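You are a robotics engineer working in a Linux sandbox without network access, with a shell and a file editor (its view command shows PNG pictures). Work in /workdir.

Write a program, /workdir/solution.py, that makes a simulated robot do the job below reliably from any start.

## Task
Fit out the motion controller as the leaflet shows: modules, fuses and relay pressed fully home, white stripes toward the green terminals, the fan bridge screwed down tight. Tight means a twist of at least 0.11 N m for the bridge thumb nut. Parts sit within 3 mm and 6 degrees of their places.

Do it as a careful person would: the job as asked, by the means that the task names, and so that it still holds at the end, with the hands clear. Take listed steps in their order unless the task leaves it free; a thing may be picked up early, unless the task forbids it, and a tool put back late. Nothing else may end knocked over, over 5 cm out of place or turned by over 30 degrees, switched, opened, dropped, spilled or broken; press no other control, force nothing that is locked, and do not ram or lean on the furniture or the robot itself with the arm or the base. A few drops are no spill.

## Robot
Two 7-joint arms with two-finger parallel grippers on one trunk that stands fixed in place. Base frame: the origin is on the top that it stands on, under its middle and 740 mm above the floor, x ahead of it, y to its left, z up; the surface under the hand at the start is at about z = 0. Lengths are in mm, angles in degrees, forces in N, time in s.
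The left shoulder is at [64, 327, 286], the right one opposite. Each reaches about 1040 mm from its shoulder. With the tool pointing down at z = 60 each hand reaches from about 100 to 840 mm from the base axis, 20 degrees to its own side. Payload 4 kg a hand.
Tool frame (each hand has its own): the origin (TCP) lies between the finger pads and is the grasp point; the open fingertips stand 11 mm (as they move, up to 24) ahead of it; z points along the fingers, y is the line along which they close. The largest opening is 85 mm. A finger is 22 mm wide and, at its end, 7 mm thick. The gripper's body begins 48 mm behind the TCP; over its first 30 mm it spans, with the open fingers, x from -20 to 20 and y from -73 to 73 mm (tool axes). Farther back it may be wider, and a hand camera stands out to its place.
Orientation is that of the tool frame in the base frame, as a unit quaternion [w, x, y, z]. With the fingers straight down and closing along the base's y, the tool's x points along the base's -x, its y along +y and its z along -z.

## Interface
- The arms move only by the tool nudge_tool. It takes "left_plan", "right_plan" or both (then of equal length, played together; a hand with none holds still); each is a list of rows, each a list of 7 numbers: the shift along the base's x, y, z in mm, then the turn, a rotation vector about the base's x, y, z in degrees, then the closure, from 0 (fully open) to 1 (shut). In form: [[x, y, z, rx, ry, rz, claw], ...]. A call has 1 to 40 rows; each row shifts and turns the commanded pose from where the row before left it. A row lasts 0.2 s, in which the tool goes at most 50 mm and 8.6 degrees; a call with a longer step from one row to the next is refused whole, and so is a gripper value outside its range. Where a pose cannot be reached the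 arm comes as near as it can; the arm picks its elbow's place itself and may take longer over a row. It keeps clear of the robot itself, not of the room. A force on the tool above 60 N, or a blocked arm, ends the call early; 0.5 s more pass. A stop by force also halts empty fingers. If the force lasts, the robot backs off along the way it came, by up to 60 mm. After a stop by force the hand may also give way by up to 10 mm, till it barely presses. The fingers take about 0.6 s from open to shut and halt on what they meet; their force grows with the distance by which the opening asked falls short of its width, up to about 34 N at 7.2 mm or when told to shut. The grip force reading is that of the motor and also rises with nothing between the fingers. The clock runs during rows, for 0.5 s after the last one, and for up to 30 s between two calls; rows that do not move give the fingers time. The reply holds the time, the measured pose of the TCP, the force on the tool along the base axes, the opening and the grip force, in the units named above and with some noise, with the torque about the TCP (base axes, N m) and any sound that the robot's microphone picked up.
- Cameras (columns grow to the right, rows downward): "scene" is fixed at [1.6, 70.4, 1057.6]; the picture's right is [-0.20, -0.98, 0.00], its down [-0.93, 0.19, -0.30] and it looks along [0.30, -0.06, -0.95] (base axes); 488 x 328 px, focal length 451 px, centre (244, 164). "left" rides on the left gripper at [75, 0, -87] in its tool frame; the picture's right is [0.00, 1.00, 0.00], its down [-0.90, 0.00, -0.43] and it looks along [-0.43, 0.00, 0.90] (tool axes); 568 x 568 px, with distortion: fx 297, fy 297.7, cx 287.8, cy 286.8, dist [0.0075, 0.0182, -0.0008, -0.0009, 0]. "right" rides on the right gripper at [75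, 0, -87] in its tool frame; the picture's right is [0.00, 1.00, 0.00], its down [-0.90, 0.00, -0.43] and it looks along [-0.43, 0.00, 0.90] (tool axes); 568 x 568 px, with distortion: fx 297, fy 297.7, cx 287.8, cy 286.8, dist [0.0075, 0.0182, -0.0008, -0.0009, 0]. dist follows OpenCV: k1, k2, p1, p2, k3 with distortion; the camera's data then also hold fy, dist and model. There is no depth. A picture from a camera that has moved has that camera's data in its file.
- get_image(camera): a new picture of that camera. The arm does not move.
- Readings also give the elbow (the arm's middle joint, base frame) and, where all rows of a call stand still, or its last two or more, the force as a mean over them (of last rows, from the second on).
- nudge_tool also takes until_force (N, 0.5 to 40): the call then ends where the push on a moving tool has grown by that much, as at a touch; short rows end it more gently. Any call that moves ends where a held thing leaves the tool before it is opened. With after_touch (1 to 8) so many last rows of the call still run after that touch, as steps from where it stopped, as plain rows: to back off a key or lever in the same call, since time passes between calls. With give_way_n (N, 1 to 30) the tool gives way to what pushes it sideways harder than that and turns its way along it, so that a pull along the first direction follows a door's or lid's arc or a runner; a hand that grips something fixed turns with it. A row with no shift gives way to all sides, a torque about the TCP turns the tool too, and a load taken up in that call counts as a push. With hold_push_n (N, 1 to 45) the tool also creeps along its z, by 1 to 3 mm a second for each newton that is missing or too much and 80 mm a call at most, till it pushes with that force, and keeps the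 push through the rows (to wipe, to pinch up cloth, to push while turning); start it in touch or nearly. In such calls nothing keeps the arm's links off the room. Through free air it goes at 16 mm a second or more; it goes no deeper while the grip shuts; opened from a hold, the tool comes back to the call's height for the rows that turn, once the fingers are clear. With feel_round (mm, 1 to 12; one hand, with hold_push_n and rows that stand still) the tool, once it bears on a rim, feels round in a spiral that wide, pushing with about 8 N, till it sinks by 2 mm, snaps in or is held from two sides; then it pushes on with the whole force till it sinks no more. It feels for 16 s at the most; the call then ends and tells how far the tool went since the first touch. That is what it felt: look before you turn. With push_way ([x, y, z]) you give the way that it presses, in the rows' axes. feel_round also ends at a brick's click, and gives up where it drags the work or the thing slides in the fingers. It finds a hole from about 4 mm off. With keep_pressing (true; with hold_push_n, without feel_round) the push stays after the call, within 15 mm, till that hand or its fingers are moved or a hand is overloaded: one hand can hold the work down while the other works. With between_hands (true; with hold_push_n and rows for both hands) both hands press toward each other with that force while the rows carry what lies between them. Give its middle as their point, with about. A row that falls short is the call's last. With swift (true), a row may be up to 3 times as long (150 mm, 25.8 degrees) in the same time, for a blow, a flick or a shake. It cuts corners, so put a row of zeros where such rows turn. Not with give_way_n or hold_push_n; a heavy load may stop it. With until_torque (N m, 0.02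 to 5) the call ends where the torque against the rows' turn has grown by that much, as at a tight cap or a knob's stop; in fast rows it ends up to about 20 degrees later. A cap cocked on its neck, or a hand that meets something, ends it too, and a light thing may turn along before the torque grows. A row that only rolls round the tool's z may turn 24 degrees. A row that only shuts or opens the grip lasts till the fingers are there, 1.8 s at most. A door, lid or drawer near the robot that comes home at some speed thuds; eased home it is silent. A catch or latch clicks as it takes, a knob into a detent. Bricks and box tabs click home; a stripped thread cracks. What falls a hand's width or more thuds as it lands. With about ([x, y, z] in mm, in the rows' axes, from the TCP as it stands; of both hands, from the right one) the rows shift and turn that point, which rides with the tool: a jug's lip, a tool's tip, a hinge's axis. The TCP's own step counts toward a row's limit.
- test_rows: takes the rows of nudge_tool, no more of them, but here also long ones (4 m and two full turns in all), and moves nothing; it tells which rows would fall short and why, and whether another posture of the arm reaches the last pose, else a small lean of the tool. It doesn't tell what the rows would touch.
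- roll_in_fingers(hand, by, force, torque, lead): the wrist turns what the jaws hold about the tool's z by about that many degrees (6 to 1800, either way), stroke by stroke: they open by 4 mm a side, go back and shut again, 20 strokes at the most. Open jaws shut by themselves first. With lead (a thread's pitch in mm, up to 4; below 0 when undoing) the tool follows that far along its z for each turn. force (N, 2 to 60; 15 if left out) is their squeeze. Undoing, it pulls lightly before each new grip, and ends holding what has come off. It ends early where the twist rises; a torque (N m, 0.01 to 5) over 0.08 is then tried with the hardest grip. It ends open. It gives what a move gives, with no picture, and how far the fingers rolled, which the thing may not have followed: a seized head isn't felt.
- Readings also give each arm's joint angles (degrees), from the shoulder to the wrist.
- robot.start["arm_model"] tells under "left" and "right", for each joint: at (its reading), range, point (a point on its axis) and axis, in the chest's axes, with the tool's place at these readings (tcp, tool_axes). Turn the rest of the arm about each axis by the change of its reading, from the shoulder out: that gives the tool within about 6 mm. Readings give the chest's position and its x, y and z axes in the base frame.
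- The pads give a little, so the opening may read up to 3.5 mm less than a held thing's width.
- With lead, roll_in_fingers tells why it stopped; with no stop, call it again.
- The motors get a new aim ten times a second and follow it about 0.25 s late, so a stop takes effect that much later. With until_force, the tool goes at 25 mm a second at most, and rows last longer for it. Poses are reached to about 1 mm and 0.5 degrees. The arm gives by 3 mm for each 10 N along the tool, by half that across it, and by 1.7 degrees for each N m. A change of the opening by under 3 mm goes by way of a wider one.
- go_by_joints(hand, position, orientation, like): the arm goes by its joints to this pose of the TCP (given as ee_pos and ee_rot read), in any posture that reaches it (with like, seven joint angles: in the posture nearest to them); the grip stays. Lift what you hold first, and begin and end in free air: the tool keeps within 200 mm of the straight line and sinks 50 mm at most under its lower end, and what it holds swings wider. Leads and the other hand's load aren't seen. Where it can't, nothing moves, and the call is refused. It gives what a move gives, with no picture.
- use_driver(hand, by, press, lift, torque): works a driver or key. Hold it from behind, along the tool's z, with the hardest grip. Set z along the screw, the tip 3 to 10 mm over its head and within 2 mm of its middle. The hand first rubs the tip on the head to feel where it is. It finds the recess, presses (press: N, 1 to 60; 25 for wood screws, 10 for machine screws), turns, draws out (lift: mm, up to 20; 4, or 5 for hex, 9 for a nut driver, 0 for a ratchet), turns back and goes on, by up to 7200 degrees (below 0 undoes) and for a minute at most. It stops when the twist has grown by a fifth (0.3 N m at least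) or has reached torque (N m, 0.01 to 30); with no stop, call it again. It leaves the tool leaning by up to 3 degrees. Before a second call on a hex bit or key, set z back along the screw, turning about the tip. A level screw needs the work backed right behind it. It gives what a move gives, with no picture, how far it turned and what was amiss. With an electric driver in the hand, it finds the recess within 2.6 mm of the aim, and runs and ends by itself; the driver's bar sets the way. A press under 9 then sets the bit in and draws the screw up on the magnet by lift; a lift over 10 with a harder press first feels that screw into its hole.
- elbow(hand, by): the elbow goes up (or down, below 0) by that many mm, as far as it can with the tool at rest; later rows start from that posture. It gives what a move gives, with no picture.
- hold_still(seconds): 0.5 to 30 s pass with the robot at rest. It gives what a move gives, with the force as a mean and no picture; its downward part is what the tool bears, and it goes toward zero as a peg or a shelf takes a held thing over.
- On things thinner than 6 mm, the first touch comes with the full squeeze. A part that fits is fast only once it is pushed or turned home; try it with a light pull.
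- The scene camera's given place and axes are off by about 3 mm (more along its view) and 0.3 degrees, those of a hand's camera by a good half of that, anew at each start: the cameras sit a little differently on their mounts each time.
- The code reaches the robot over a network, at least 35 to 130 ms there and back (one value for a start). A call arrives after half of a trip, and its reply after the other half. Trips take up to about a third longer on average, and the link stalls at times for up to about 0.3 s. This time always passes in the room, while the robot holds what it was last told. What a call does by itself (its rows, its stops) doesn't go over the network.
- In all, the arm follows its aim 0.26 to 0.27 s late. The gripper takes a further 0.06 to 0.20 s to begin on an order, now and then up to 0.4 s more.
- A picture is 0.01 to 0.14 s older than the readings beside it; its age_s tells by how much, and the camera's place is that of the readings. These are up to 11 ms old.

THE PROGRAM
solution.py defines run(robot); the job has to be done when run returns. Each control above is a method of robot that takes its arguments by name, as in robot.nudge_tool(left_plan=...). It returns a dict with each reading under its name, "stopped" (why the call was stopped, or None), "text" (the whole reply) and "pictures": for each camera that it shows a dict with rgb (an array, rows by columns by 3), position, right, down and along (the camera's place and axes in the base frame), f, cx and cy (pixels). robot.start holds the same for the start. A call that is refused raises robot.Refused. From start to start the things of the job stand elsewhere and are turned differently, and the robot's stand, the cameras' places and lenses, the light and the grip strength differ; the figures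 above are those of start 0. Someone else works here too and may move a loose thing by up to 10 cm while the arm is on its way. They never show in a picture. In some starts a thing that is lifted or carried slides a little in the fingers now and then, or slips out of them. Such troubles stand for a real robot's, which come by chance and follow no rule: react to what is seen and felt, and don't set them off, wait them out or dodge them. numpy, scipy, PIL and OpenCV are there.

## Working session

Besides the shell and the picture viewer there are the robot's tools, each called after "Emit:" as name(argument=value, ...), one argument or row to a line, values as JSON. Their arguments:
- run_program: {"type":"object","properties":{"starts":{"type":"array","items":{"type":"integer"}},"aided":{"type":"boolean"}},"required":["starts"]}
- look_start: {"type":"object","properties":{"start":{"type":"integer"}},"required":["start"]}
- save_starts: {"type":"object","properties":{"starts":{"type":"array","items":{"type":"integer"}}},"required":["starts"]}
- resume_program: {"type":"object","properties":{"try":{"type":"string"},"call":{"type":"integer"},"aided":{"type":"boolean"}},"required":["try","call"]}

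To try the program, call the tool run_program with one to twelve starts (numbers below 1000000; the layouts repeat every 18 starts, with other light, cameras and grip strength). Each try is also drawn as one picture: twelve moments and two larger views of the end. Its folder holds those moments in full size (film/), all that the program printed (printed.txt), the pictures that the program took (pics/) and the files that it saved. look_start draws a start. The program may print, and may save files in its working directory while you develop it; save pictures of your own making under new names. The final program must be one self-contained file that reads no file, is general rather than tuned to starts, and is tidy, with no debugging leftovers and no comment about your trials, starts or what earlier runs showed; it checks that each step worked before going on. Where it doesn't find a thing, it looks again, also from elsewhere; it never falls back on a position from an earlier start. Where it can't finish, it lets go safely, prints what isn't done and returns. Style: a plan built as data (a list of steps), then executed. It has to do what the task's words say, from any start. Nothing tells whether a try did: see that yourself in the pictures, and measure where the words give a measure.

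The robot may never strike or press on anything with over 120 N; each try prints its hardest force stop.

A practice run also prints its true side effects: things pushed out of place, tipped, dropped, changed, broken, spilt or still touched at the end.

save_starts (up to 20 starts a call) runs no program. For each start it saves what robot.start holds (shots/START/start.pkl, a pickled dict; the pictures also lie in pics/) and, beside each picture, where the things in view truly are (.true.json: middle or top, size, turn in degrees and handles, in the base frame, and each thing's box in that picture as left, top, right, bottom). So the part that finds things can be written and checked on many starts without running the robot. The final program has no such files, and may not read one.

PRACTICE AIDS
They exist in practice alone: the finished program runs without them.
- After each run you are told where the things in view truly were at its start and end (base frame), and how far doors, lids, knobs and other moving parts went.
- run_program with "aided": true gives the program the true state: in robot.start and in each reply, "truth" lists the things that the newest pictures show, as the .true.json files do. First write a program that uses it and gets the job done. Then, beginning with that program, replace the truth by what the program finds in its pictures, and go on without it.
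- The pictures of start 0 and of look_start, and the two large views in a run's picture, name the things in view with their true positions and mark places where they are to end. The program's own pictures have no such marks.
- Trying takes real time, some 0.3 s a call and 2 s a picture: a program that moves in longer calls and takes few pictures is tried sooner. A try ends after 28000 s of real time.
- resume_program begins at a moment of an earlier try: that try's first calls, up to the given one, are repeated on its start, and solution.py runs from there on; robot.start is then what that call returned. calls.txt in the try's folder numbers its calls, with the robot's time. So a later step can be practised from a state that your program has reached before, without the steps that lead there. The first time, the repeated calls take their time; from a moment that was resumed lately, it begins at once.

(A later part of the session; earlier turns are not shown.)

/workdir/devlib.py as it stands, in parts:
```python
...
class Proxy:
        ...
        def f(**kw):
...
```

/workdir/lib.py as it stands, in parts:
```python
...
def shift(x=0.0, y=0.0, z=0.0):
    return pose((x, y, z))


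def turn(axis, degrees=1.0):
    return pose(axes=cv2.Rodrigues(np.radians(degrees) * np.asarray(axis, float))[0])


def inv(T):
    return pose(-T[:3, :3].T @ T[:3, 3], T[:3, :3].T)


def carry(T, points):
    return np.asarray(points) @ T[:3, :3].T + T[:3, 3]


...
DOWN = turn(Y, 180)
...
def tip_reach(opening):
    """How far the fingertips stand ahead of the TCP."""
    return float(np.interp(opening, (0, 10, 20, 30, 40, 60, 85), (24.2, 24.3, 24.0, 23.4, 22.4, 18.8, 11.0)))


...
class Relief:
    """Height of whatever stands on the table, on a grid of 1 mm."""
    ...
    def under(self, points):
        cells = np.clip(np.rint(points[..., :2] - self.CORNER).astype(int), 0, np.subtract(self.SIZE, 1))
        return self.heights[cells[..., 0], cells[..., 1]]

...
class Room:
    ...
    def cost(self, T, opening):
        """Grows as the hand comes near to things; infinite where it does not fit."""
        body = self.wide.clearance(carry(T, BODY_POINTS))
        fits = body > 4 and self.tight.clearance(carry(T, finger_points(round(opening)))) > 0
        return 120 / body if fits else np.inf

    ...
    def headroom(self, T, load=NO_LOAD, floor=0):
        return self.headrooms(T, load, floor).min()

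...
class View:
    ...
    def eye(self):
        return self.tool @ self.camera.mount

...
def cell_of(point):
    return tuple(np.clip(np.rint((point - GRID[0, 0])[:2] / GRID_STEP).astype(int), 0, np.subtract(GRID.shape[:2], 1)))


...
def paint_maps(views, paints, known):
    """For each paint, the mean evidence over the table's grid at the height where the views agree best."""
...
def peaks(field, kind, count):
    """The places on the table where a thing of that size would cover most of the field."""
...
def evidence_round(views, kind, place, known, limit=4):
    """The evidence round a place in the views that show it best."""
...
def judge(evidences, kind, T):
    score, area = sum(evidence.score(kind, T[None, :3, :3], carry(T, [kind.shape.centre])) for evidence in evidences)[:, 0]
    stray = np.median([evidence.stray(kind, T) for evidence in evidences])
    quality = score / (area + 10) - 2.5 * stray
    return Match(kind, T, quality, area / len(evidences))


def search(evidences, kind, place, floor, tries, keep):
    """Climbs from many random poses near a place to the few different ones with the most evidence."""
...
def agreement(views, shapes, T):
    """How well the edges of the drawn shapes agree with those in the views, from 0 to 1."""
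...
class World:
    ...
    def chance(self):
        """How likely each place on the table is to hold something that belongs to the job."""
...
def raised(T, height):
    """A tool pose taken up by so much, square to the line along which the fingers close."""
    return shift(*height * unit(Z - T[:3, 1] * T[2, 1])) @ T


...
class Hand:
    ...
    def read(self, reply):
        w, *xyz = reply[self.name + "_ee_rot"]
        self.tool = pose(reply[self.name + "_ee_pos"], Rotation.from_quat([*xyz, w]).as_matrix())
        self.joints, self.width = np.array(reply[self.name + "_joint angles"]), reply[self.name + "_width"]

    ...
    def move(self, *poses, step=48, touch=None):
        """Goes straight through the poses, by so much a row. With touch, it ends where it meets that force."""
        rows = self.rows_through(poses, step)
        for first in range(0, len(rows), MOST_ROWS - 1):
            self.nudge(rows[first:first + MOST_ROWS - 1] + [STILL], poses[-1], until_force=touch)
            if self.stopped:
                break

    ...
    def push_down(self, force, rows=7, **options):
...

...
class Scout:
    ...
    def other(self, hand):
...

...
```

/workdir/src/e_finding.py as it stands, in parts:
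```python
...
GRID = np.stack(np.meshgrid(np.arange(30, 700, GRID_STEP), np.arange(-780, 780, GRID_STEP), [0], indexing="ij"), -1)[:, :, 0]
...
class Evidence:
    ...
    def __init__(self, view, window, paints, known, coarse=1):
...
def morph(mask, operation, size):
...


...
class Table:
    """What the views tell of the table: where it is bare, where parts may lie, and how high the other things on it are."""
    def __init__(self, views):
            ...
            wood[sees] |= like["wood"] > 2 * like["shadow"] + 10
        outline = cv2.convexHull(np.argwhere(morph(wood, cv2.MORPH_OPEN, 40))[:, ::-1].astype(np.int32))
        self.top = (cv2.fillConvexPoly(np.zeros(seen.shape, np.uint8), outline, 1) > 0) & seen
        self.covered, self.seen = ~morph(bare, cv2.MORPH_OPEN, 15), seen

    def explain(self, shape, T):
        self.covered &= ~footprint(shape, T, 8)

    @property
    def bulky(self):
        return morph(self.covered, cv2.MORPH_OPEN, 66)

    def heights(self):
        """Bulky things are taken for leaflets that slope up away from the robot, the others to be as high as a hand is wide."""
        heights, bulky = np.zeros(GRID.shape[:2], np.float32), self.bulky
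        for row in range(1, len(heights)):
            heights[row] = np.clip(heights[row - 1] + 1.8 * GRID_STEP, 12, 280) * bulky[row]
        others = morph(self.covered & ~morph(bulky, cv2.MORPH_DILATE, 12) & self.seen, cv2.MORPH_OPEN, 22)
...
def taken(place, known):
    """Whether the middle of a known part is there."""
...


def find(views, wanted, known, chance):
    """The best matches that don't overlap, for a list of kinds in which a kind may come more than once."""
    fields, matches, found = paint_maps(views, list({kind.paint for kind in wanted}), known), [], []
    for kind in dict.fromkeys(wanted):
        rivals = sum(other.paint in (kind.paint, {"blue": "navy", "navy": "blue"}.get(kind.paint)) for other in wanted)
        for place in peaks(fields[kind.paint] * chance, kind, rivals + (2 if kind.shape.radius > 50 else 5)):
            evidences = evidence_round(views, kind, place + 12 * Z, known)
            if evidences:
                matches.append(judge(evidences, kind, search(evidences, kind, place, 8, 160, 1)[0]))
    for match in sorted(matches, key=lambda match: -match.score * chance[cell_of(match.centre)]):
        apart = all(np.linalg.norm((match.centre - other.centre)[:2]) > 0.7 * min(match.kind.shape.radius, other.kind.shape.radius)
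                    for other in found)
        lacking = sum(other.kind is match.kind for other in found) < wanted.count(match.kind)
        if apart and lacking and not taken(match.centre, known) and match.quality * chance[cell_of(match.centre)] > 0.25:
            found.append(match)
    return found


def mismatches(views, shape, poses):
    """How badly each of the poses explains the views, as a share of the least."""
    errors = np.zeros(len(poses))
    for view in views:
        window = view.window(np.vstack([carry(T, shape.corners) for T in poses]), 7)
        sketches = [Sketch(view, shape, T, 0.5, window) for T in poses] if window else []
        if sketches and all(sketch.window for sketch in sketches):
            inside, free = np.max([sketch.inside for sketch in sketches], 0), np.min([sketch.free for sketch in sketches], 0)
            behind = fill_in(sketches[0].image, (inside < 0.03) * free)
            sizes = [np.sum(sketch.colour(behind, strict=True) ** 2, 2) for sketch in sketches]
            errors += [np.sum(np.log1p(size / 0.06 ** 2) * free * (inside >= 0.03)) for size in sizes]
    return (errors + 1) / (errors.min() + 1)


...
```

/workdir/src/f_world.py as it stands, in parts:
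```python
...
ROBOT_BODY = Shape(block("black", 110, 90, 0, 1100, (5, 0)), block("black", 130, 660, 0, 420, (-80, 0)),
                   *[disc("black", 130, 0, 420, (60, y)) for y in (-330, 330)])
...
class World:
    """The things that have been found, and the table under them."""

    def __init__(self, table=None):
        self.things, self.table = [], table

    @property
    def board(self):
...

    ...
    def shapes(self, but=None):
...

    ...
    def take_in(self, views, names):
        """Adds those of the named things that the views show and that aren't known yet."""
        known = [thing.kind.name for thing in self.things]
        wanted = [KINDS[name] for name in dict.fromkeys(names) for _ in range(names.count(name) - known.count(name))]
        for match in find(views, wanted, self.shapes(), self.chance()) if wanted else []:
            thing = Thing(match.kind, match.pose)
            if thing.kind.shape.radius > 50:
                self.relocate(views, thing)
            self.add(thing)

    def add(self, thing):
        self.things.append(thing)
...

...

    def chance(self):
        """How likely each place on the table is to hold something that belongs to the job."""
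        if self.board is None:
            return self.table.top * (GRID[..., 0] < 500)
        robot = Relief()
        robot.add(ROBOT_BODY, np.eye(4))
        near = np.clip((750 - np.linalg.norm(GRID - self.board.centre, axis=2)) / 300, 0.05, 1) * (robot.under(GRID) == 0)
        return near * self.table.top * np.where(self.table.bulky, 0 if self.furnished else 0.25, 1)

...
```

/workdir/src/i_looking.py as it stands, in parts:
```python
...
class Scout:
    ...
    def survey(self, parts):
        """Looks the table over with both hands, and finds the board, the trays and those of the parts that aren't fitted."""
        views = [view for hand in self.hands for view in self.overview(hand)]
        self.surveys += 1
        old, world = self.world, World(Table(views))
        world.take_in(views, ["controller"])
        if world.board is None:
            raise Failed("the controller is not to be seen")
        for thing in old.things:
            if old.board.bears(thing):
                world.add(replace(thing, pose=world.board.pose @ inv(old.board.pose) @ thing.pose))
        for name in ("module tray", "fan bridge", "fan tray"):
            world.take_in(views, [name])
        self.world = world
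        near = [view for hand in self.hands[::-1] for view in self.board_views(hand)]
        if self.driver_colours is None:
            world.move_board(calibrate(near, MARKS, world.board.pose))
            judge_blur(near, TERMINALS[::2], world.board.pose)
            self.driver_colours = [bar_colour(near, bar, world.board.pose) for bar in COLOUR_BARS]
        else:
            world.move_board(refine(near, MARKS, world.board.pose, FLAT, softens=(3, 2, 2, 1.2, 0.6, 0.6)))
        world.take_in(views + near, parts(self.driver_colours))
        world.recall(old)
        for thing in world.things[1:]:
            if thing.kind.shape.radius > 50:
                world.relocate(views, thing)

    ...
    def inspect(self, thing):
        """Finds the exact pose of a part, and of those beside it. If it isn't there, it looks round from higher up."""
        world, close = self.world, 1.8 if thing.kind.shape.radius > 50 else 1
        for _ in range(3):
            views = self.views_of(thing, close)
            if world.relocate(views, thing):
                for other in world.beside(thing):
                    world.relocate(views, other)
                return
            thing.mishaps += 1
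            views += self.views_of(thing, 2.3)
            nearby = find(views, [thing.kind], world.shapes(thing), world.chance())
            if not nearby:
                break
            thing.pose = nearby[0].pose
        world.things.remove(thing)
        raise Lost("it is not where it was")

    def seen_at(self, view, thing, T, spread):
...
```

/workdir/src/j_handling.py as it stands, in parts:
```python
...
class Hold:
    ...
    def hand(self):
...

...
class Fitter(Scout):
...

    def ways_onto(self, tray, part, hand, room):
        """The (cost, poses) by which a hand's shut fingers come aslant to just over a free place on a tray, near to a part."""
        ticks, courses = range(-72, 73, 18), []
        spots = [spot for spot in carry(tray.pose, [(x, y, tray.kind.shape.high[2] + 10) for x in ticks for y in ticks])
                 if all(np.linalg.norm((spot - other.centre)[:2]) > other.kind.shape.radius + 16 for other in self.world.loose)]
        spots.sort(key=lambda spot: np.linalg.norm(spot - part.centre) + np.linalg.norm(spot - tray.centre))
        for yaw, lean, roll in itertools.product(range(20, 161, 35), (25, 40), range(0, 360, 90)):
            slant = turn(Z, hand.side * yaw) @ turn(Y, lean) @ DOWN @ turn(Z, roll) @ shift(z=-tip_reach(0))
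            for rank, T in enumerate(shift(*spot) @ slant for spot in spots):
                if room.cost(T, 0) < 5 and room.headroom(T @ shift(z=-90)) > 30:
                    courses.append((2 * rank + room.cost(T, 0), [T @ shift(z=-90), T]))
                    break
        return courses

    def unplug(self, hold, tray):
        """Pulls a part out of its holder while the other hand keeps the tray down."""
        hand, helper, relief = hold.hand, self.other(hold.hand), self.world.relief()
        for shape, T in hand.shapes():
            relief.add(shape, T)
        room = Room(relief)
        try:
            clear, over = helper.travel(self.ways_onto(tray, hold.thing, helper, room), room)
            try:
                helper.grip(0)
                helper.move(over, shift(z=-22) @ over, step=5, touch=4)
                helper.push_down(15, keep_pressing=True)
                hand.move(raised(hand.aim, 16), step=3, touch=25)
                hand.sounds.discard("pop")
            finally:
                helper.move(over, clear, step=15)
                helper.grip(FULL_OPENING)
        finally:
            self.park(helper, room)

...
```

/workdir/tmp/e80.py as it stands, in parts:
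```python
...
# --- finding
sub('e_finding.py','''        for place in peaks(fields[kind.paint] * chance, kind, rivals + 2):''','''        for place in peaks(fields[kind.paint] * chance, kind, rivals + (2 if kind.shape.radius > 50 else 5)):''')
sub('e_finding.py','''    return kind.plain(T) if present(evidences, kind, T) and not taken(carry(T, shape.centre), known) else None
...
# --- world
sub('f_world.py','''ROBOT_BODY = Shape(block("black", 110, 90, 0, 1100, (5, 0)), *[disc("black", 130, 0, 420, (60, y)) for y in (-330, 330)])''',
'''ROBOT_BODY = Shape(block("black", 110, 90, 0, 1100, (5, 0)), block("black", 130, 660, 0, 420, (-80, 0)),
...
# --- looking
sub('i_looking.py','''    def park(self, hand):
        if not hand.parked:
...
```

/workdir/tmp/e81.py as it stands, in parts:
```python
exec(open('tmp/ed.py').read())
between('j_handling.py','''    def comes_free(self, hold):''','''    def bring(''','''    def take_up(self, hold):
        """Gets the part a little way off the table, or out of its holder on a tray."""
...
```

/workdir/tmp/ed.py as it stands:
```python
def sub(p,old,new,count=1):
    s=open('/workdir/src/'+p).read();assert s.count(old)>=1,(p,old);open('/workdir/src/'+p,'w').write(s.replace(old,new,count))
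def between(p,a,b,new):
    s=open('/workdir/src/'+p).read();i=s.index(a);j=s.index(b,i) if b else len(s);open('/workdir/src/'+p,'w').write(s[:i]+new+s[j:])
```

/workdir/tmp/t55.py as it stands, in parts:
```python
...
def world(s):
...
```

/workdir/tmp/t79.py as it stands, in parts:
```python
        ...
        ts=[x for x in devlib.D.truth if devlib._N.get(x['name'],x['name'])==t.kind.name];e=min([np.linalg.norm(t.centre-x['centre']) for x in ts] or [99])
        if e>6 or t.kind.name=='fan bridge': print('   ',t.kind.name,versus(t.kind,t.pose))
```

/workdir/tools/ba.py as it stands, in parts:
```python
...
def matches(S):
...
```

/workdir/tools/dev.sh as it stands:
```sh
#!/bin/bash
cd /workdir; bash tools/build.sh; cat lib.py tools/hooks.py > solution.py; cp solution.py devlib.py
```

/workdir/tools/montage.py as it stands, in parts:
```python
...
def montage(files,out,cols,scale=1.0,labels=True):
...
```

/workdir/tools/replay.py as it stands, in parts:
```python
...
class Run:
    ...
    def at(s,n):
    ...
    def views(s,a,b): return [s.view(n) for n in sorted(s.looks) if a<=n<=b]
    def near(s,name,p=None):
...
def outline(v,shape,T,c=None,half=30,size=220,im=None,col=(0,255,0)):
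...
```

Emit:
run_program(
  starts=[44,42],
  aided=true,
)

```text
start 44: the program ran to its end; ended at 460 s after 253 calls; force stops 0; side effects: none; picture: runs/023_start44/film.png
truly, at the start (base frame, mm): motion controller middle [378.0, -146.0, 29.0], turned 92.0 degrees; brass spacer middle [329.0, -520.0, 15.0], turned -126.0 degrees; brass spacer middle [469.0, -376.0, 15.0], turned -134.0 degrees; fan bridge middle [189.0, -385.0, 8.0], turned 96.0 degrees; red driver module middle [197.0, -12.0, 11.0], turned 90.0 degrees; purple driver module middle [231.0, 220.0, 11.0], turned 33.0 degrees; red driver module middle [459.0, 109.0, 8.0], turned 53.0 degrees; purple driver module middle [186.0, 50.0, 11.0], turned 79.0 degrees; purple driver module middle [223.0, -142.0, 11.0], turned 82.0 degrees; blue fuse middle [228.0, 28.0, 3.0], turned 98.0 degrees; yellow fuse middle [209.0, -75.0, 3.0], turned -94.0 degrees; relay middle [194.0, 131.0, 15.0], turned 116.0 degrees; processor module middle [352.0, 51.0, 21.0], turned -90.0 degrees; radio module middle [463.0, 80.0, 10.0], turned -117.0 degrees; bridge thumb nut middle [291.0, -437.0, 16.0], turned -112.0 degrees; bridge thumb nut middle [380.0, -437.0, 16.0], turned 145.0 degrees
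truly, at the end (base frame, mm): motion controller middle [378.0, -147.0, 29.0], turned 92.0 degrees; fan bridge middle [189.0, -385.0, 8.0], turned 96.0 degrees; red driver module middle [197.0, -12.0, 11.0], turned 90.0 degrees; purple driver module middle [231.0, 220.0, 11.0], turned 33.0 degrees; red driver module middle [459.0, 109.0, 8.0], turned 53.0 degrees; purple driver module middle [186.0, 50.0, 11.0], turned 79.0 degrees; purple driver module middle [223.0, -142.0, 11.0], turned 82.0 degrees; blue fuse middle [228.0, 28.0, 3.0], turned 98.0 degrees; yellow fuse middle [209.0, -75.0, 3.0], turned -94.0 degrees; relay middle [194.0, 131.0, 15.0], turned 116.0 degrees; processor module middle [410.0, -132.0, 24.0], turned 92.0 degrees; radio module middle [463.0, 80.0, 10.0], turned -117.0 degrees; bridge thumb nut middle [291.0, -437.0, 16.0], turned -112.0 degrees; bridge thumb nut middle [380.0, -437.0, 16.0], turned 145.0 degrees; controller leaflet middle [629.0, -222.0, 133.0], turned -91.0 degrees; module board middle [337.0, 87.0, 8.0], turned -90.0 degrees
processor (processor socket): it is stuck
processor (processor socket): it slipped out of the fingers
processor (processor socket): it is stuck
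True ['red driver (axis 1 socket)', 'purple driver (axis 2 socket)', 'red driver (axis 3 socket)', 'purple driver (axis 4 socket)', 'purple driver (axis 5 socket)', 'blue fuse (15 A socket)', 'yellow fuse (20 A socket)', 'relay (relay socket)', 'radio (radio socket)', 'spacer (first stud)', 'spacer (second stud)', 'fan bridge (both studs)', 'thumb nut (first stud)', 'thumb nut (second stud)']

start 42: the program ran to its end; ended at 332 s after 183 calls; force stops 0; side effects: none; picture: runs/023_start42/film.png
truly, at the start (base frame, mm): motion controller middle [255.0, -138.0, 29.0], turned -174.0 degrees; brass spacer middle [421.0, -260.0, 15.0], turned 106.0 degrees; brass spacer middle [470.0, -188.0, 15.0], turned -128.0 degrees; fan bridge middle [348.0, -415.0, 24.0], turned 0.0 degrees; red driver module middle [218.0, 174.0, 11.0], turned 143.0 degrees; purple driver module middle [465.0, -12.0, 10.0], turned 173.0 degrees; red driver module middle [200.0, -277.0, 11.0], turned -93.0 degrees; purple driver module middle [445.0, -42.0, 11.0], turned -51.0 degrees; purple driver module middle [312.0, -6.0, 19.0], turned -5.0 degrees; blue fuse middle [182.0, 105.0, 3.0], turned 46.0 degrees; yellow fuse middle [384.0, 103.0, 21.0], turned 87.0 degrees; relay middle [364.0, 157.0, 23.0], turned -84.0 degrees; processor module middle [208.0, -6.0, 10.0], turned 108.0 degrees; radio module middle [171.0, 59.0, 10.0], turned -30.0 degrees; bridge thumb nut middle [361.0, -539.0, 8.0], turned -80.0 degrees; bridge thumb nut middle [457.0, -279.0, 8.0], turned -94.0 degrees
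truly, at the end (base frame, mm): motion controller middle [255.0, -138.0, 29.0], turned -174.0 degrees; brass spacer middle [421.0, -260.0, 15.0], turned 106.0 degrees; brass spacer middle [470.0, -188.0, 15.0], turned -128.0 degrees; fan bridge middle [348.0, -415.0, 24.0], turned 0.0 degrees; red driver module middle [218.0, 174.0, 11.0], turned 143.0 degrees; purple driver module middle [465.0, -12.0, 10.0], turned 173.0 degrees; purple driver module middle [445.0, -42.0, 11.0], turned -51.0 degrees; purple driver module middle [308.0, -3.0, 19.0], turned -6.0 degrees; blue fuse middle [182.0, 105.0, 3.0], turned 46.0 degrees; yellow fuse middle [328.0, -84.0, 24.0], turned 6.0 degrees; relay middle [370.0, 162.0, 20.0], turned -144.0 degrees; processor module middle [208.0, -6.0, 10.0], turned 108.0 degrees; radio module middle [171.0, 59.0, 10.0], turned -30.0 degrees; bridge thumb nut middle [361.0, -539.0, 8.0], turned -80.0 degrees; bridge thumb nut middle [457.0, -279.0, 8.0], turned -94.0 degrees; module board middle [343.0, 90.0, 8.0], turned -91.0 degrees
yellow fuse (20 A socket): it is stuck
True ['red driver (axis 1 socket)', 'purple driver (axis 2 socket)', 'red driver (axis 3 socket)', 'purple driver (axis 4 socket)', 'purple driver (axis 5 socket)', 'blue fuse (15 A socket)', 'relay (relay socket)', 'radio (radio socket)', 'processor (processor socket)', 'spacer (first stud)', 'spacer (second stud)', 'fan bridge (both studs)', 'thumb nut (first stud)', 'thumb nut (second stud)']
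```

```bash
cd /workdir && for s in 44 42; do grep -E -B3 -A6 "'hold_push_n': 15" runs/023_start$s/log.txt | cut -c1-175 | sed 's/the force on the tool changed.*muc/TOUCH/'; echo ======; done
```

```text
 119    213 swing  [ 40.1  61.3   1.5  42.7 -22.5  89.3  33.7]
 120    215    . nudge r  [457.  145.6 129.9] F [ 0.  -0.2 -0.9] w 0.1  
 121    221    . nudge r {'until_force': 4} [420.2 158.5  31.3] F [-0.3 -1.   0.6] w 0.1 ['stopped in row 25 (right hand): the force on the tool changed by as mu'] 
 122    223    . nudge r {'hold_push_n': 15} [420.3 158.6  31.2] F [-2.6 -4.9 14.2] w 0.1  
 123    226    . nudge l {'until_force': 25} [351.8  51.1  53.5] F [ 1.7  2.5 -6.7] w 16.9  
 124    228    . nudge r  [456.6 146.3 120.6] F [0.5 0.3 0.1] w 0.1  
 125    230    . nudge r  [456.6 146.3 120.5] F [-0.8 -0.1  0.8] w 85.3  
 125    230 glide False False [833.9  31.9] [ 39.   62.   -2.   43.2 -19.7  87.8  32.9]
 125    230 glide False False [833.9  26.9] [ 39.   62.   -2.   43.2 -19.7  87.8  32.9]
 125    230 glide False False [833.9  46.9] [ 39.   62.   -2.   43.2 -19.7  87.8  32.9]
--
 190    335 glide True False [0.5 0.2] [ 23.   44.8  42.6 108.8 -50.3  83.4  -7.5]
 191    337    . nudge l  [381.9 203.8 114.1] F [-0.3  0.4 -0.4] w 0.0  
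 192    342    . nudge l {'until_force': 4} [349.1 156.   41.1] F [-0.2 -0.4 -0.2] w 0.0 ['stopped in row 22 (left hand): TOUCH'] 
 193    344    . nudge l {'hold_push_n': 15} [349.6 152.8  34.1] F [-0.1 -4.7 13.6] w 0.0  
 194    346    . nudge r {'until_force': 25} [351.4  50.6  62.1] F [ 0.4  7.8 -8.7] w 16.8  
 195    348    . nudge l  [381.5 207.5 110.5] F [-0.1  0.9  0.1] w 0.0  
 196    350    . nudge l  [381.3 207.4 110.5] F [ 0.   0.1 -0.1] w 85.3  
 198    354    . nudge l  [200.6 602.7 387.6] F [ 0.1 -0.1 -0.6] w 85.3  
 199    355    . go_by l  [199.6 600.3 390.1] F [-1.2 -0.3  0.2] w 85.3  1s
 199    355 glide True False [0.5 0.3] [ 22.6 -13.2  70.4  94.2  12.2  90.1  47.4]
--
 229    406 glide True False [0.7 0.3] [ 15.9  16.2  13.2 136.9 -51.8  37.7 -48.8]
 230    408    . nudge l  [322.2 174.6 130.3] F [-0.1  0.   0.2] w 0.0  
 231    413    . nudge l {'until_force': 4} [321.9 136.4  35.2] F [0.8 1.4 1.3] w 0.0 ['stopped in row 23 (left hand): TOUCH'] 
 232    415    . nudge l {'hold_push_n': 15} [321.9 136.4  34.7] F [-1.2  3.2 14.2] w 0.0  
 233    417    . nudge r {'until_force': 25} [352.4  47.2  68. ] F [-0.3  0.  -0.2] w 16.9  
 234    420    . nudge l  [321.5 174.  124.8] F [ 0.7 -0.2  0. ] w 0.0  
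 235    421    . nudge l  [321.4 174.1 124.6] F [ 0.6 -0.5  0.1] w 85.4  
 237    425    . nudge l  [199.  601.6 384.8] F [ 0.4  0.1 -0.2] w 85.4  
 238    426    . go_by l  [199.8 599.8 390. ] F [ 0.9 -0.3 -0.2] w 85.4  1s
 238    426 glide True False [0.3 0.3] [-7.7 -4.6 51.2 94.1  3.6 88.6 28.4]
======
 116    215 glide True False [0.4 0.1] [  60.9   18.3    6.4  132.7  -26.2    4.4 -154.6]
 117    216    . nudge r  [294.8  14.5 130.1] F [0.3 0.  0.2] w 0.0  
 118    222    . nudge r {'until_force': 4} [316.6  45.   34.1] F [0.  0.6 1.1] w 0.0 ['stopped in row 23 (right hand): the force on the tool changed by as mu'] 
 119    224    . nudge r {'hold_push_n': 15} [316.8  45.3  34. ] F [-3.6 -3.  15.2] w 0.0  
 120    226    . nudge l {'until_force': 25} [384.4 102.6  58.5] F [  0.9   2.3 -11.2] w 19.4  
 121    228    . nudge r  [295.1  14.3 129.5] F [0.9 0.  0.2] w 0.0  
 122    229    . nudge r  [295.2  14.2 129.2] F [ 0.3 -0.3  0.4] w 85.2  
 124    235    . nudge r  [ 200.1 -599.8  389. ] F [-0.3 -0.5 -0.3] w 85.2  
 125    236    . go_by r  [ 200.2 -599.5  390. ] F [-0.2  0.6  0.5] w 85.2  1s
 125    236 glide True False [0.5 0.2] [ 31.4 -19.4  70.4  94.2  18.2  92.3   8.8]
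--
 160    291 glide True False [0.6 0.2] [ 10.4  34.2  44.2 137.7 -62.5  67.8  -4.3]
 161    292    . nudge l  [322.6 235.5 114.2] F [ 0.9 -0.8 -0.4] w 0.1  
 162    298    . nudge l {'until_force': 4} [321.7 178.1  35.1] F [1.  0.2 0.3] w 0.1 ['stopped in row 22 (left hand): TOUCH'] 
 163    300    . nudge l {'hold_push_n': 15} [321.7 178.   34.9] F [-1.2  1.5 12.9] w 0.1  
 164    302    . nudge r {'until_force': 25} [384.3 102.6  61.4] F [-2.4 -0.6 -6.1] w 19.1  
 165    304    . nudge l  [322.2 235.  110.6] F [0.3 0.4 0.3] w 0.1  
 166    305    . nudge l  [322.3 235.  110.6] F [-0.6  0.8  0.2] w 85.2  
 168    310    . nudge l  [200.5 599.6 387.3] F [-0.6 -0.3 -0.1] w 85.2  
 169    310    . go_by l  [200.4 600.5 390.1] F [-0.6  0.3  1.1] w 85.2  1s
 169    310 glide True False [0.6 0.1] [ 18.7 -10.6  69.7  94.1   9.9  89.6  50.7]
======
```

```bash
cd /workdir && cat > tmp/e82.py <<'E'
exec(open('tmp/ed.py').read())
between('j_handling.py','''    def ways_onto(''','''    def unplug(''','''    def ways_onto(self, tray, part, hand, room):
        """The (cost, poses) by which a hand's shut fingers come aslant to just over a place where they can keep a tray down."""
        def leverage(spot):
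            to_edges = [np.r_[high[:2] - place[:2], high[:2] + place[:2]] for place in carry(inv(tray.pose), [part.centre, spot])]
            return np.max(to_edges[0] / to_edges[1])

        high, ticks, courses = tray.kind.shape.high, range(-60, 61, 10), []
        spots = [spot for spot in sorted(carry(tray.pose, [(x, y, high[2] + 10) for x in ticks for y in ticks]), key=leverage)
                 if all(np.linalg.norm((spot - other.centre)[:2]) > other.kind.shape.radius + 16 for other in self.world.loose)]
        for yaw, lean, roll in itertools.product(range(20, 161, 35), (25, 40), range(0, 360, 90)):
            slant = turn(Z, hand.side * yaw) @ turn(Y, lean) @ DOWN @ turn(Z, roll) @ shift(z=-tip_reach(0))
            for spot in spots:
                over, clear = shift(*spot) @ slant, shift(*spot) @ slant @ shift(z=-90)
                if room.cost(over, 0) < 5 and room.headroom(clear) > 30:
                    courses.append((40 * leverage(spot) + room.cost(over, 0), [clear, over]))
                    break
        return courses

''')
sub('j_handling.py','helper.push_down(15, keep_pressing=True)','helper.push_down(32, rows=10, keep_pressing=True)')
sub('j_handling.py','hand.move(raised(hand.aim, 16), step=3, touch=25)','hand.move(raised(hand.aim, 26), step=2, touch=24)')
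E
python3 tmp/e82.py; tools/dev.sh; cat > tmp/t80.py <<'E'
import sys;sys.path.insert(0,'tools')
from replay import *
r=Run('020_start37');f=r.at(0);w=f.world;views=r.views(0,r.states[0]);t=r.near('relay');print(t.centre)
known=[(x.kind.shape,x.pose) for x in w.things if x.kind.shape.radius>50];kind=t.kind;ims=[]
fld=paint_maps(views,['grey'],known)['grey'];ch=w.chance()
for p in peaks(fld*ch,kind,8):
    ev=evidence_round(views,kind,p+12*Z,known);m=judge(ev,kind,search(ev,kind,p,8,160,1)[0]);print(p,m.centre,round(m.quality,2),round(m.area),ch[cell_of(m.centre)],round(agreement([e.view for e in ev],[kind.shape],m.pose),2),[round(judge([e],kind,m.pose).quality,1) for e in ev])
    if m.quality>.5: ims+=[outline(e.view,kind.shape,m.pose,half=50,size=160) for e in (ev*4)[:4]]
montage(ims,'tmp/m.png',8)
E
OMP_NUM_THREADS=1 python3 tmp/t80.py
```

```text
[212.79 -97.4   22.28]
[219. -99.   0.] [212.79 -97.4   22.28] 1.42 671 1.0 0.16 [np.float64(1.7), np.float64(1.7), np.float64(0.8), np.float64(1.5)]
[ 507. -417.    0.] [ 500.22 -419.27   12.83] 0.86 880 1.0 0.49 [np.float64(0.9), np.float64(0.5), np.float64(1.2), np.float64(0.8)]
[ 519. -114.    0.] [ 526.19 -105.73   21.42] 0.56 911 1.0 0.29 [np.float64(0.2), np.float64(0.4), np.float64(0.8), np.float64(0.8)]
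[408. 210.   0.] [406.92 210.46  13.94] 0.47 876 1.0 0.3 [np.float64(0.5), np.float64(0.9), np.float64(0.7), np.float64(-0.2)]
[519.  42.   0.] [533.4   48.72  19.19] 0.5 1020 0.0 0.66 [np.float64(0.7), np.float64(0.7), np.float64(0.3), np.float64(0.1)]
[519.   0.   0.] [531.34  -2.32  21.18] -0.58 1001 0.0 0.29 [np.float64(-0.7), np.float64(-0.6), np.float64(-0.3), np.float64(-1.1)]
[ 519. -204.    0.] [ 533.49 -201.18   15.95] 0.73 919 0.0 0.68 [np.float64(0.3), np.float64(0.0), np.float64(1.1), np.float64(1.1)]
[ 519. -171.    0.] [ 520.17 -191.03   28.26] 1.07 931 1.0 0.18 [np.float64(0.7), np.float64(1.2), np.float64(1.4), np.float64(0.7)]
```

View /workdir/tmp/m.png

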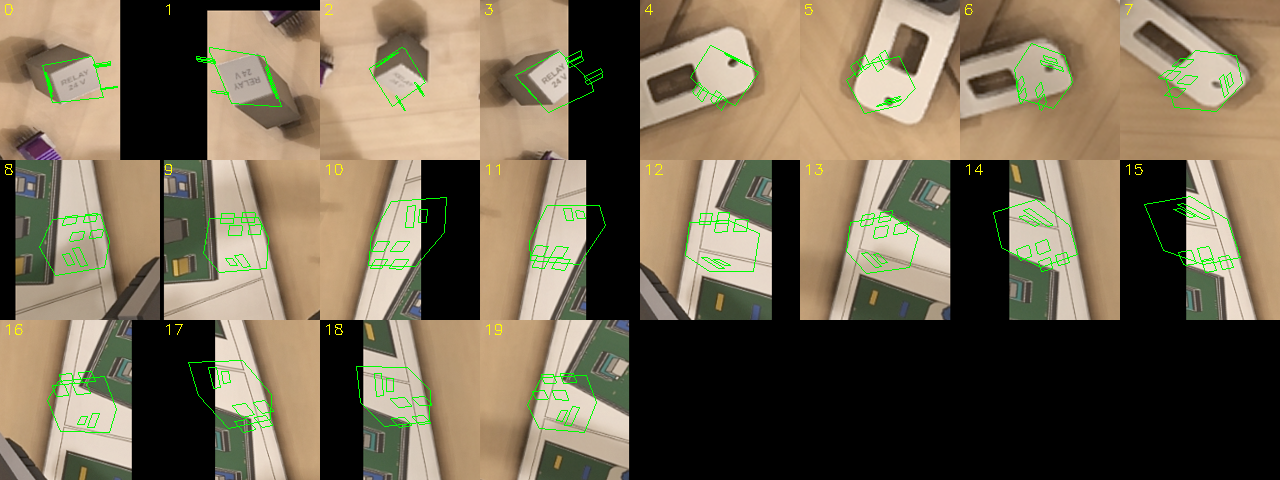

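```bash
cd /workdir && cat > tmp/e83.py <<'E'
exec(open('tmp/ed.py').read())
between('e_finding.py','''    fields, matches, found = paint_maps(''','''def mismatches(''','''    fields, matches, found = paint_maps(views, list({kind.paint for kind in wanted}), known), [], []
    for kind in dict.fromkeys(wanted):
        rivals = sum(other.paint in (kind.paint, {"blue": "navy", "navy": "blue"}.get(kind.paint)) for other in wanted)
        chance = chance_for(kind)
        for place in peaks(fields[kind.paint] * chance, kind, rivals + (2 if kind.shape.radius > 50 else 5)):
            evidences = evidence_round(views, kind, place + 12 * Z, known)
            if evidences:
                match = judge(evidences, kind, search(evidences, kind, place, 8, 160, 1)[0])
                matches.append(replace(match, quality=match.quality * chance[cell_of(match.centre)]))
    for match in sorted(matches, key=lambda match: -match.score * abs(match.quality)):
        apart = all(np.linalg.norm((match.centre - other.centre)[:2]) > 0.7 * min(match.kind.shape.radius, other.kind.shape.radius)
                    for other in found)
        lacking = sum(other.kind is match.kind for other in found) < wanted.count(match.kind)
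        if apart and lacking and not taken(match.centre, known) and match.quality > 0.25:
            found.append(match)
    return found


''')
sub('e_finding.py','def find(views, wanted, known, chance):','def find(views, wanted, known, chance_for):')
sub('f_world.py','self.shapes(), self.chance())','self.shapes(), self.chance)')
sub('i_looking.py','world.shapes(thing), world.chance())','world.shapes(thing), world.chance)')
between('f_world.py','''    def chance(self):''','''    @property
    def furnished''','''    def chance(self, kind):
        """How likely each place on the table is to hold a thing of that kind."""
        if self.board is None:
            return self.table.top * (GRID[..., 0] < 500)
        robot, bulky = Relief(), self.table.bulky
        robot.add(ROBOT_BODY, np.eye(4))
        chance = np.clip((750 - np.linalg.norm(GRID - self.board.centre, axis=2)) / 300, 0.05, 1) * (robot.under(GRID) == 0)
        for place in (place for other, place in self.sought_in_vain if other is kind):
            chance[np.linalg.norm((GRID - place)[..., :2], axis=2) < 30] *= 0.7
        if self.furnished:
            chance[morph(bulky, cv2.MORPH_DILATE, 24)] *= 0.5
        return chance * self.table.top * np.where(bulky, 0 if self.furnished else 0.25, 1)

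''')
sub('f_world.py','''    def __init__(self, table=None):
        self.things, self.table = [], table
''','''    def __init__(self, table=None, sought_in_vain=()):
        self.things, self.table = [], table
        self.sought_in_vain = list(sought_in_vain)  # (kind, place)
''')
sub('i_looking.py','''        old, world = self.world, World(Table(views))''','''        old, world = self.world, World(Table(views), self.world.sought_in_vain)''')
sub('i_looking.py','''        world, close = self.world, 1.8 if thing.kind.shape.radius > 50 else 1
''','''        world, close, place = self.world, 1.8 if thing.kind.shape.radius > 50 else 1, thing.centre
''')
sub('i_looking.py','''        world.things.remove(thing)
''','''        world.things.remove(thing)
        world.sought_in_vain.append((thing.kind, place))
''')
E
python3 tmp/e83.py; tools/dev.sh; sed -i "s/if e>6 or t.kind.name=='fan bridge'/if e>7/" tmp/t79.py;  (OMP_NUM_THREADS=1 python3 tmp/t79.py runs/020_start{37,39,42,44,45,46} > tmp/o79.txt 2>&1 &); OMP_NUM_THREADS=1 python3 tmp/t79.py runs/020_start{48,49,50,51,52,53}; sleep 15; cat tmp/o79.txt
```

```text
48 20 18 36
49 20 18 33
50 20 18 35
    relay [309.74 -26.94  21.29] T149 yaw8 | err [ 0.74 -0.94  9.29] true T90 yaw-7.0
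51 20 18 33
52 20 18 37
    relay [147.59 402.76  18.94] T165 yaw-111 | err [-2.41 -2.24  6.94] true T90 yaw-7.0
53 20 18 35
37 20 18 37
    relay [212.79 -97.4   22.28] T122 yaw98 | err [-9.21  3.6   7.28] true T0 yaw-150.0
39 20 18 33
42 20 18 35
44 20 18 32
45 20 18 36
    processor [198.66 105.    21.56] T33 yaw120 | err [ 0.66 -0.   11.56] true T0 yaw-51.0
46 20 18 36
```

Emit:
run_program(
  starts=[26,24],
  aided=true,
)

```text
start 26: the program ran to its end; ended at 385 s after 234 calls; force stops 0; side effects: none; picture: runs/024_start26/film.png
truly, at the start (base frame, mm): motion controller middle [378.0, -146.0, 29.0], turned 92.0 degrees; brass spacer middle [329.0, -520.0, 15.0], turned -126.0 degrees; brass spacer middle [469.0, -376.0, 15.0], turned -134.0 degrees; fan bridge middle [189.0, -385.0, 8.0], turned 96.0 degrees; red driver module middle [197.0, -12.0, 11.0], turned 90.0 degrees; purple driver module middle [231.0, 220.0, 11.0], turned 33.0 degrees; red driver module middle [459.0, 109.0, 8.0], turned 53.0 degrees; purple driver module middle [186.0, 50.0, 11.0], turned 79.0 degrees; purple driver module middle [223.0, -142.0, 11.0], turned 82.0 degrees; blue fuse middle [228.0, 28.0, 3.0], turned 98.0 degrees; yellow fuse middle [209.0, -75.0, 3.0], turned -94.0 degrees; relay middle [194.0, 131.0, 15.0], turned 116.0 degrees; processor module middle [352.0, 51.0, 21.0], turned -90.0 degrees; radio module middle [463.0, 80.0, 10.0], turned -117.0 degrees; bridge thumb nut middle [291.0, -437.0, 16.0], turned -112.0 degrees; bridge thumb nut middle [380.0, -437.0, 16.0], turned 145.0 degrees
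truly, at the end (base frame, mm): motion controller middle [378.0, -146.0, 29.0], turned 92.0 degrees; fan bridge middle [189.0, -385.0, 8.0], turned 96.0 degrees; red driver module middle [197.0, -12.0, 11.0], turned 90.0 degrees; purple driver module middle [231.0, 220.0, 11.0], turned 33.0 degrees; red driver module middle [459.0, 109.0, 8.0], turned 53.0 degrees; purple driver module middle [186.0, 50.0, 11.0], turned 79.0 degrees; purple driver module middle [223.0, -142.0, 11.0], turned 82.0 degrees; blue fuse middle [228.0, 28.0, 3.0], turned 98.0 degrees; yellow fuse middle [209.0, -75.0, 3.0], turned -94.0 degrees; relay middle [194.0, 131.0, 15.0], turned 116.0 degrees; processor module middle [409.0, -131.0, 24.0], turned 92.0 degrees; radio module middle [463.0, 80.0, 10.0], turned -117.0 degrees; bridge thumb nut middle [291.0, -437.0, 16.0], turned -112.0 degrees; controller leaflet middle [629.0, -222.0, 133.0], turned -91.0 degrees; module board middle [338.0, 83.0, 8.0], turned -89.0 degrees; fan parts board middle [348.0, -375.0, 10.0], turned -90.0 degrees
processor (processor socket): the arm found no way there
processor (processor socket): the arm found no way there
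True ['red driver (axis 1 socket)', 'purple driver (axis 2 socket)', 'red driver (axis 3 socket)', 'purple driver (axis 4 socket)', 'purple driver (axis 5 socket)', 'blue fuse (15 A socket)', 'yellow fuse (20 A socket)', 'relay (relay socket)', 'radio (radio socket)', 'spacer (first stud)', 'spacer (second stud)', 'fan bridge (both studs)', 'thumb nut (first stud)', 'thumb nut (second stud)']

start 24: the program ran to its end; ended at 335 s after 194 calls; force stops 0; side effects: none; picture: runs/024_start24/film.png
truly, at the start (base frame, mm): motion controller middle [255.0, -138.0, 29.0], turned -174.0 degrees; brass spacer middle [421.0, -260.0, 15.0], turned 106.0 degrees; brass spacer middle [470.0, -188.0, 15.0], turned -128.0 degrees; fan bridge middle [348.0, -415.0, 24.0], turned 0.0 degrees; red driver module middle [218.0, 174.0, 11.0], turned 143.0 degrees; purple driver module middle [465.0, -12.0, 10.0], turned 173.0 degrees; red driver module middle [200.0, -277.0, 11.0], turned -93.0 degrees; purple driver module middle [445.0, -42.0, 11.0], turned -51.0 degrees; purple driver module middle [312.0, -6.0, 19.0], turned -5.0 degrees; blue fuse middle [182.0, 105.0, 3.0], turned 46.0 degrees; yellow fuse middle [384.0, 103.0, 21.0], turned 87.0 degrees; relay middle [364.0, 157.0, 23.0], turned -84.0 degrees; processor module middle [208.0, -6.0, 10.0], turned 108.0 degrees; radio module middle [171.0, 59.0, 10.0], turned -30.0 degrees; bridge thumb nut middle [361.0, -539.0, 8.0], turned -80.0 degrees; bridge thumb nut middle [457.0, -279.0, 8.0], turned -94.0 degrees
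truly, at the end (base frame, mm): motion controller middle [255.0, -138.0, 29.0], turned -174.0 degrees; brass spacer middle [421.0, -260.0, 15.0], turned 106.0 degrees; brass spacer middle [470.0, -188.0, 15.0], turned -128.0 degrees; fan bridge middle [348.0, -415.0, 24.0], turned 0.0 degrees; red driver module middle [218.0, 174.0, 11.0], turned 143.0 degrees; red driver module middle [200.0, -277.0, 11.0], turned -93.0 degrees; purple driver module middle [445.0, -42.0, 11.0], turned -51.0 degrees; purple driver module middle [268.0, -7.0, 19.0], turned -5.0 degrees; blue fuse middle [182.0, 105.0, 3.0], turned 46.0 degrees; yellow fuse middle [328.0, -84.0, 24.0], turned 6.0 degrees; relay middle [379.0, 163.0, 20.0], turned -95.0 degrees; processor module middle [208.0, -6.0, 10.0], turned 108.0 degrees; radio module middle [171.0, 59.0, 10.0], turned -30.0 degrees; bridge thumb nut middle [361.0, -539.0, 8.0], turned -80.0 degrees; bridge thumb nut middle [457.0, -279.0, 8.0], turned -94.0 degrees; module board middle [345.0, 91.0, 8.0], turned -90.0 degrees
yellow fuse (20 A socket): it is stuck
True ['red driver (axis 1 socket)', 'purple driver (axis 2 socket)', 'red driver (axis 3 socket)', 'purple driver (axis 4 socket)', 'purple driver (axis 5 socket)', 'blue fuse (15 A socket)', 'relay (relay socket)', 'radio (radio socket)', 'processor (processor socket)', 'spacer (first stud)', 'spacer (second stud)', 'fan bridge (both studs)', 'thumb nut (first stud)', 'thumb nut (second stud)']
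```

```bash
cd /workdir && for s in 26 24; do grep -E -B2 -A3 "'hold_push_n': 32" runs/024_start$s/log.txt | cut -c1-175 | sed 's/the force on the tool changed.*mu/TOUCH/'; grep "\. hold" runs/024_start$s/log.txt; echo ======; done
```

```text
 212    342    . nudge l  [417.8 169.4 129.6] F [ 1.   0.3 -0.7] w 0.0  
 213    347    . nudge l {'until_force': 4} [395.1 139.5  42.7] F [0.2 0.7 1.5] w 0.0 ['stopped in row 22 (left hand): TOUCHc'] 
 214    350    . nudge l {'hold_push_n': 32} [395.1 139.4  42.5] F [-5.1  5.5 32.7] w 0.0  
 215    353    . nudge r {'until_force': 24} [351.7  49.9  70.3] F [  4.9   3.8 -16.3] w 17.1  
 216    356    . nudge l  [417.2 167.9 124.4] F [ 0.2 -0.6 -0.5] w 0.0  
 217    357    . nudge l  [417.3 168.  124.3] F [-0.5  0.3  0.1] w 85.1  
 110    194    . hold_ r  [ 199.8 -599.7  389.5] F [-1.2  0.4  0.3] w 85.3  
 122    213    . hold_ r  [ 199.6 -600.   389.8] F [ 0.1 -0.2 -0.1] w 85.3  
 157    260    . hold_ r  [ 200.5 -599.9  389.7] F [-0.7 -0.8 -1.1] w 85.3  
 169    278    . hold_ r  [ 199.8 -600.   390.6] F [-0.1  0.   0. ] w 85.3  
 207    333    . hold_ r  [351.2  50.7  56.8] F [ 0.  -0.5 -1.8] w 17.2  
 222    367    . hold_ r  [350.5  49.7  84.3] F [-0.3 -0.6  0.4] w 17.0  
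======
 116    211    . nudge r  [311.1 -23.6 113.9] F [ 0.2 -0.3 -0.4] w 0.2  
 117    216    . nudge r {'until_force': 4} [311.7  34.6  31.6] F [-0.5  0.3  1.4] w 0.2 ['stopped in row 24 (right hand): TOUCH'] 
 118    219    . nudge r {'hold_push_n': 32} [311.9  34.9  30.4] F [-2.7 -2.2 32. ] w 0.2  
 119    222    . nudge l {'until_force': 24} [383.5 105.5  67.5] F [  0.1  -0.3 -19.9] w 19.3  
 120    225    . nudge r  [310.3 -26.4 107.4] F [ 0.3 -0.4  0.2] w 0.2  
 121    226    . nudge r  [310.3 -26.3 107.1] F [ 0.  -0.3  0.5] w 85.3  
 111    201    . hold_ r  [ 200.  -599.2  390.3] F [ 0.1  0.4 -0.3] w 85.2  
 126    237    . hold_ r  [ 200. -600.  390.] F [ 0.5  0.3 -0.1] w 85.3  
 152    275    . hold_ r  [ 200. -600.  390.] F [-0.7 -0.6 -0.1] w 85.3  
 182    318    . hold_ r  [ 200.  -599.9  390. ] F [-0.8 -0.2  0.2] w 85.3  
======
```

```bash
cd /workdir && cat > solution.py <<'E'
import numpy as np
def run(robot):
    f=open('log.txt','w')
    def show(tag,r):
        print(tag,*[f"{h[0]} {r[h+'_ee_pos']} F{r[h+'_wrist_force']}" for h in('left','right')],r['left_torque'],r['left_width'],[l for l in r['text'].split('\n') if 'heard' in l or 'stop' in l],file=f,flush=True)
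    def truth():
        r=robot.get_image(camera='left');print('   ',[(t['name'],t['centre'],t.get('tilt')) for t in r['truth'] if t['name'] in('yellow fuse','module board')],file=f)
    S=[0,0,0,0,0,0,1]
    for k in range(4): show('press',robot.nudge_tool(right_plan=[[0,0,-2.2,0,0,0,1],S,S]))
    truth()
    for k in range(14):
        show(k,robot.nudge_tool(left_plan=[[0,0,2,0,0,0,1],S,S]))
        if k%3==2: truth()
E
```

```text
(no output)
```

Emit:
resume_program(
  try="024_start24",
  call=117,
  aided=true,
)

```text
start 24: the program ran to its end; ended at 238 s after 23 calls; force stops 0; side effects: ctl fuse6 is still touched; ctl driver4 is still touched; picture: runs/025_start24/film.png
truly, at the start (base frame, mm): motion controller middle [255.0, -138.0, 29.0], turned -174.0 degrees; brass spacer middle [421.0, -260.0, 15.0], turned 106.0 degrees; brass spacer middle [470.0, -188.0, 15.0], turned -128.0 degrees; fan bridge middle [348.0, -415.0, 24.0], turned 0.0 degrees; red driver module middle [218.0, 174.0, 11.0], turned 143.0 degrees; purple driver module middle [465.0, -12.0, 10.0], turned 173.0 degrees; red driver module middle [200.0, -277.0, 11.0], turned -93.0 degrees; purple driver module middle [445.0, -42.0, 11.0], turned -51.0 degrees; purple driver module middle [312.0, -6.0, 19.0], turned -5.0 degrees; blue fuse middle [182.0, 105.0, 3.0], turned 46.0 degrees; yellow fuse middle [384.0, 103.0, 21.0], turned 87.0 degrees; relay middle [364.0, 157.0, 23.0], turned -84.0 degrees; processor module middle [208.0, -6.0, 10.0], turned 108.0 degrees; radio module middle [171.0, 59.0, 10.0], turned -30.0 degrees; bridge thumb nut middle [361.0, -539.0, 8.0], turned -80.0 degrees; bridge thumb nut middle [457.0, -279.0, 8.0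], turned -94.0 degrees
truly, at the end (base frame, mm): motion controller middle [255.0, -138.0, 29.0], turned -174.0 degrees; brass spacer middle [421.0, -260.0, 15.0], turned 106.0 degrees; fan bridge middle [348.0, -415.0, 24.0], turned 0.0 degrees; red driver module middle [218.0, 174.0, 11.0], turned 143.0 degrees; purple driver module middle [465.0, -12.0, 10.0], turned 173.0 degrees; red driver module middle [200.0, -277.0, 11.0], turned -93.0 degrees; purple driver module middle [445.0, -42.0, 11.0], turned -51.0 degrees; purple driver module middle [313.0, -5.0, 19.0], turned -4.0 degrees; blue fuse middle [182.0, 105.0, 3.0], turned 46.0 degrees; yellow fuse middle [383.0, 104.0, 49.0], turned 87.0 degrees; relay middle [350.0, 229.0, 12.0], turned 158.0 degrees; processor module middle [208.0, -6.0, 10.0], turned 108.0 degrees; radio module middle [171.0, 59.0, 10.0], turned -30.0 degrees; bridge thumb nut middle [361.0, -539.0, 8.0], turned -80.0 degrees; module board middle [337.0, 91.0, 8.0], turned -89.0 degrees; controller leaflet middle [632.0, -126.0, 133.0], turned -91.0 degrees
```

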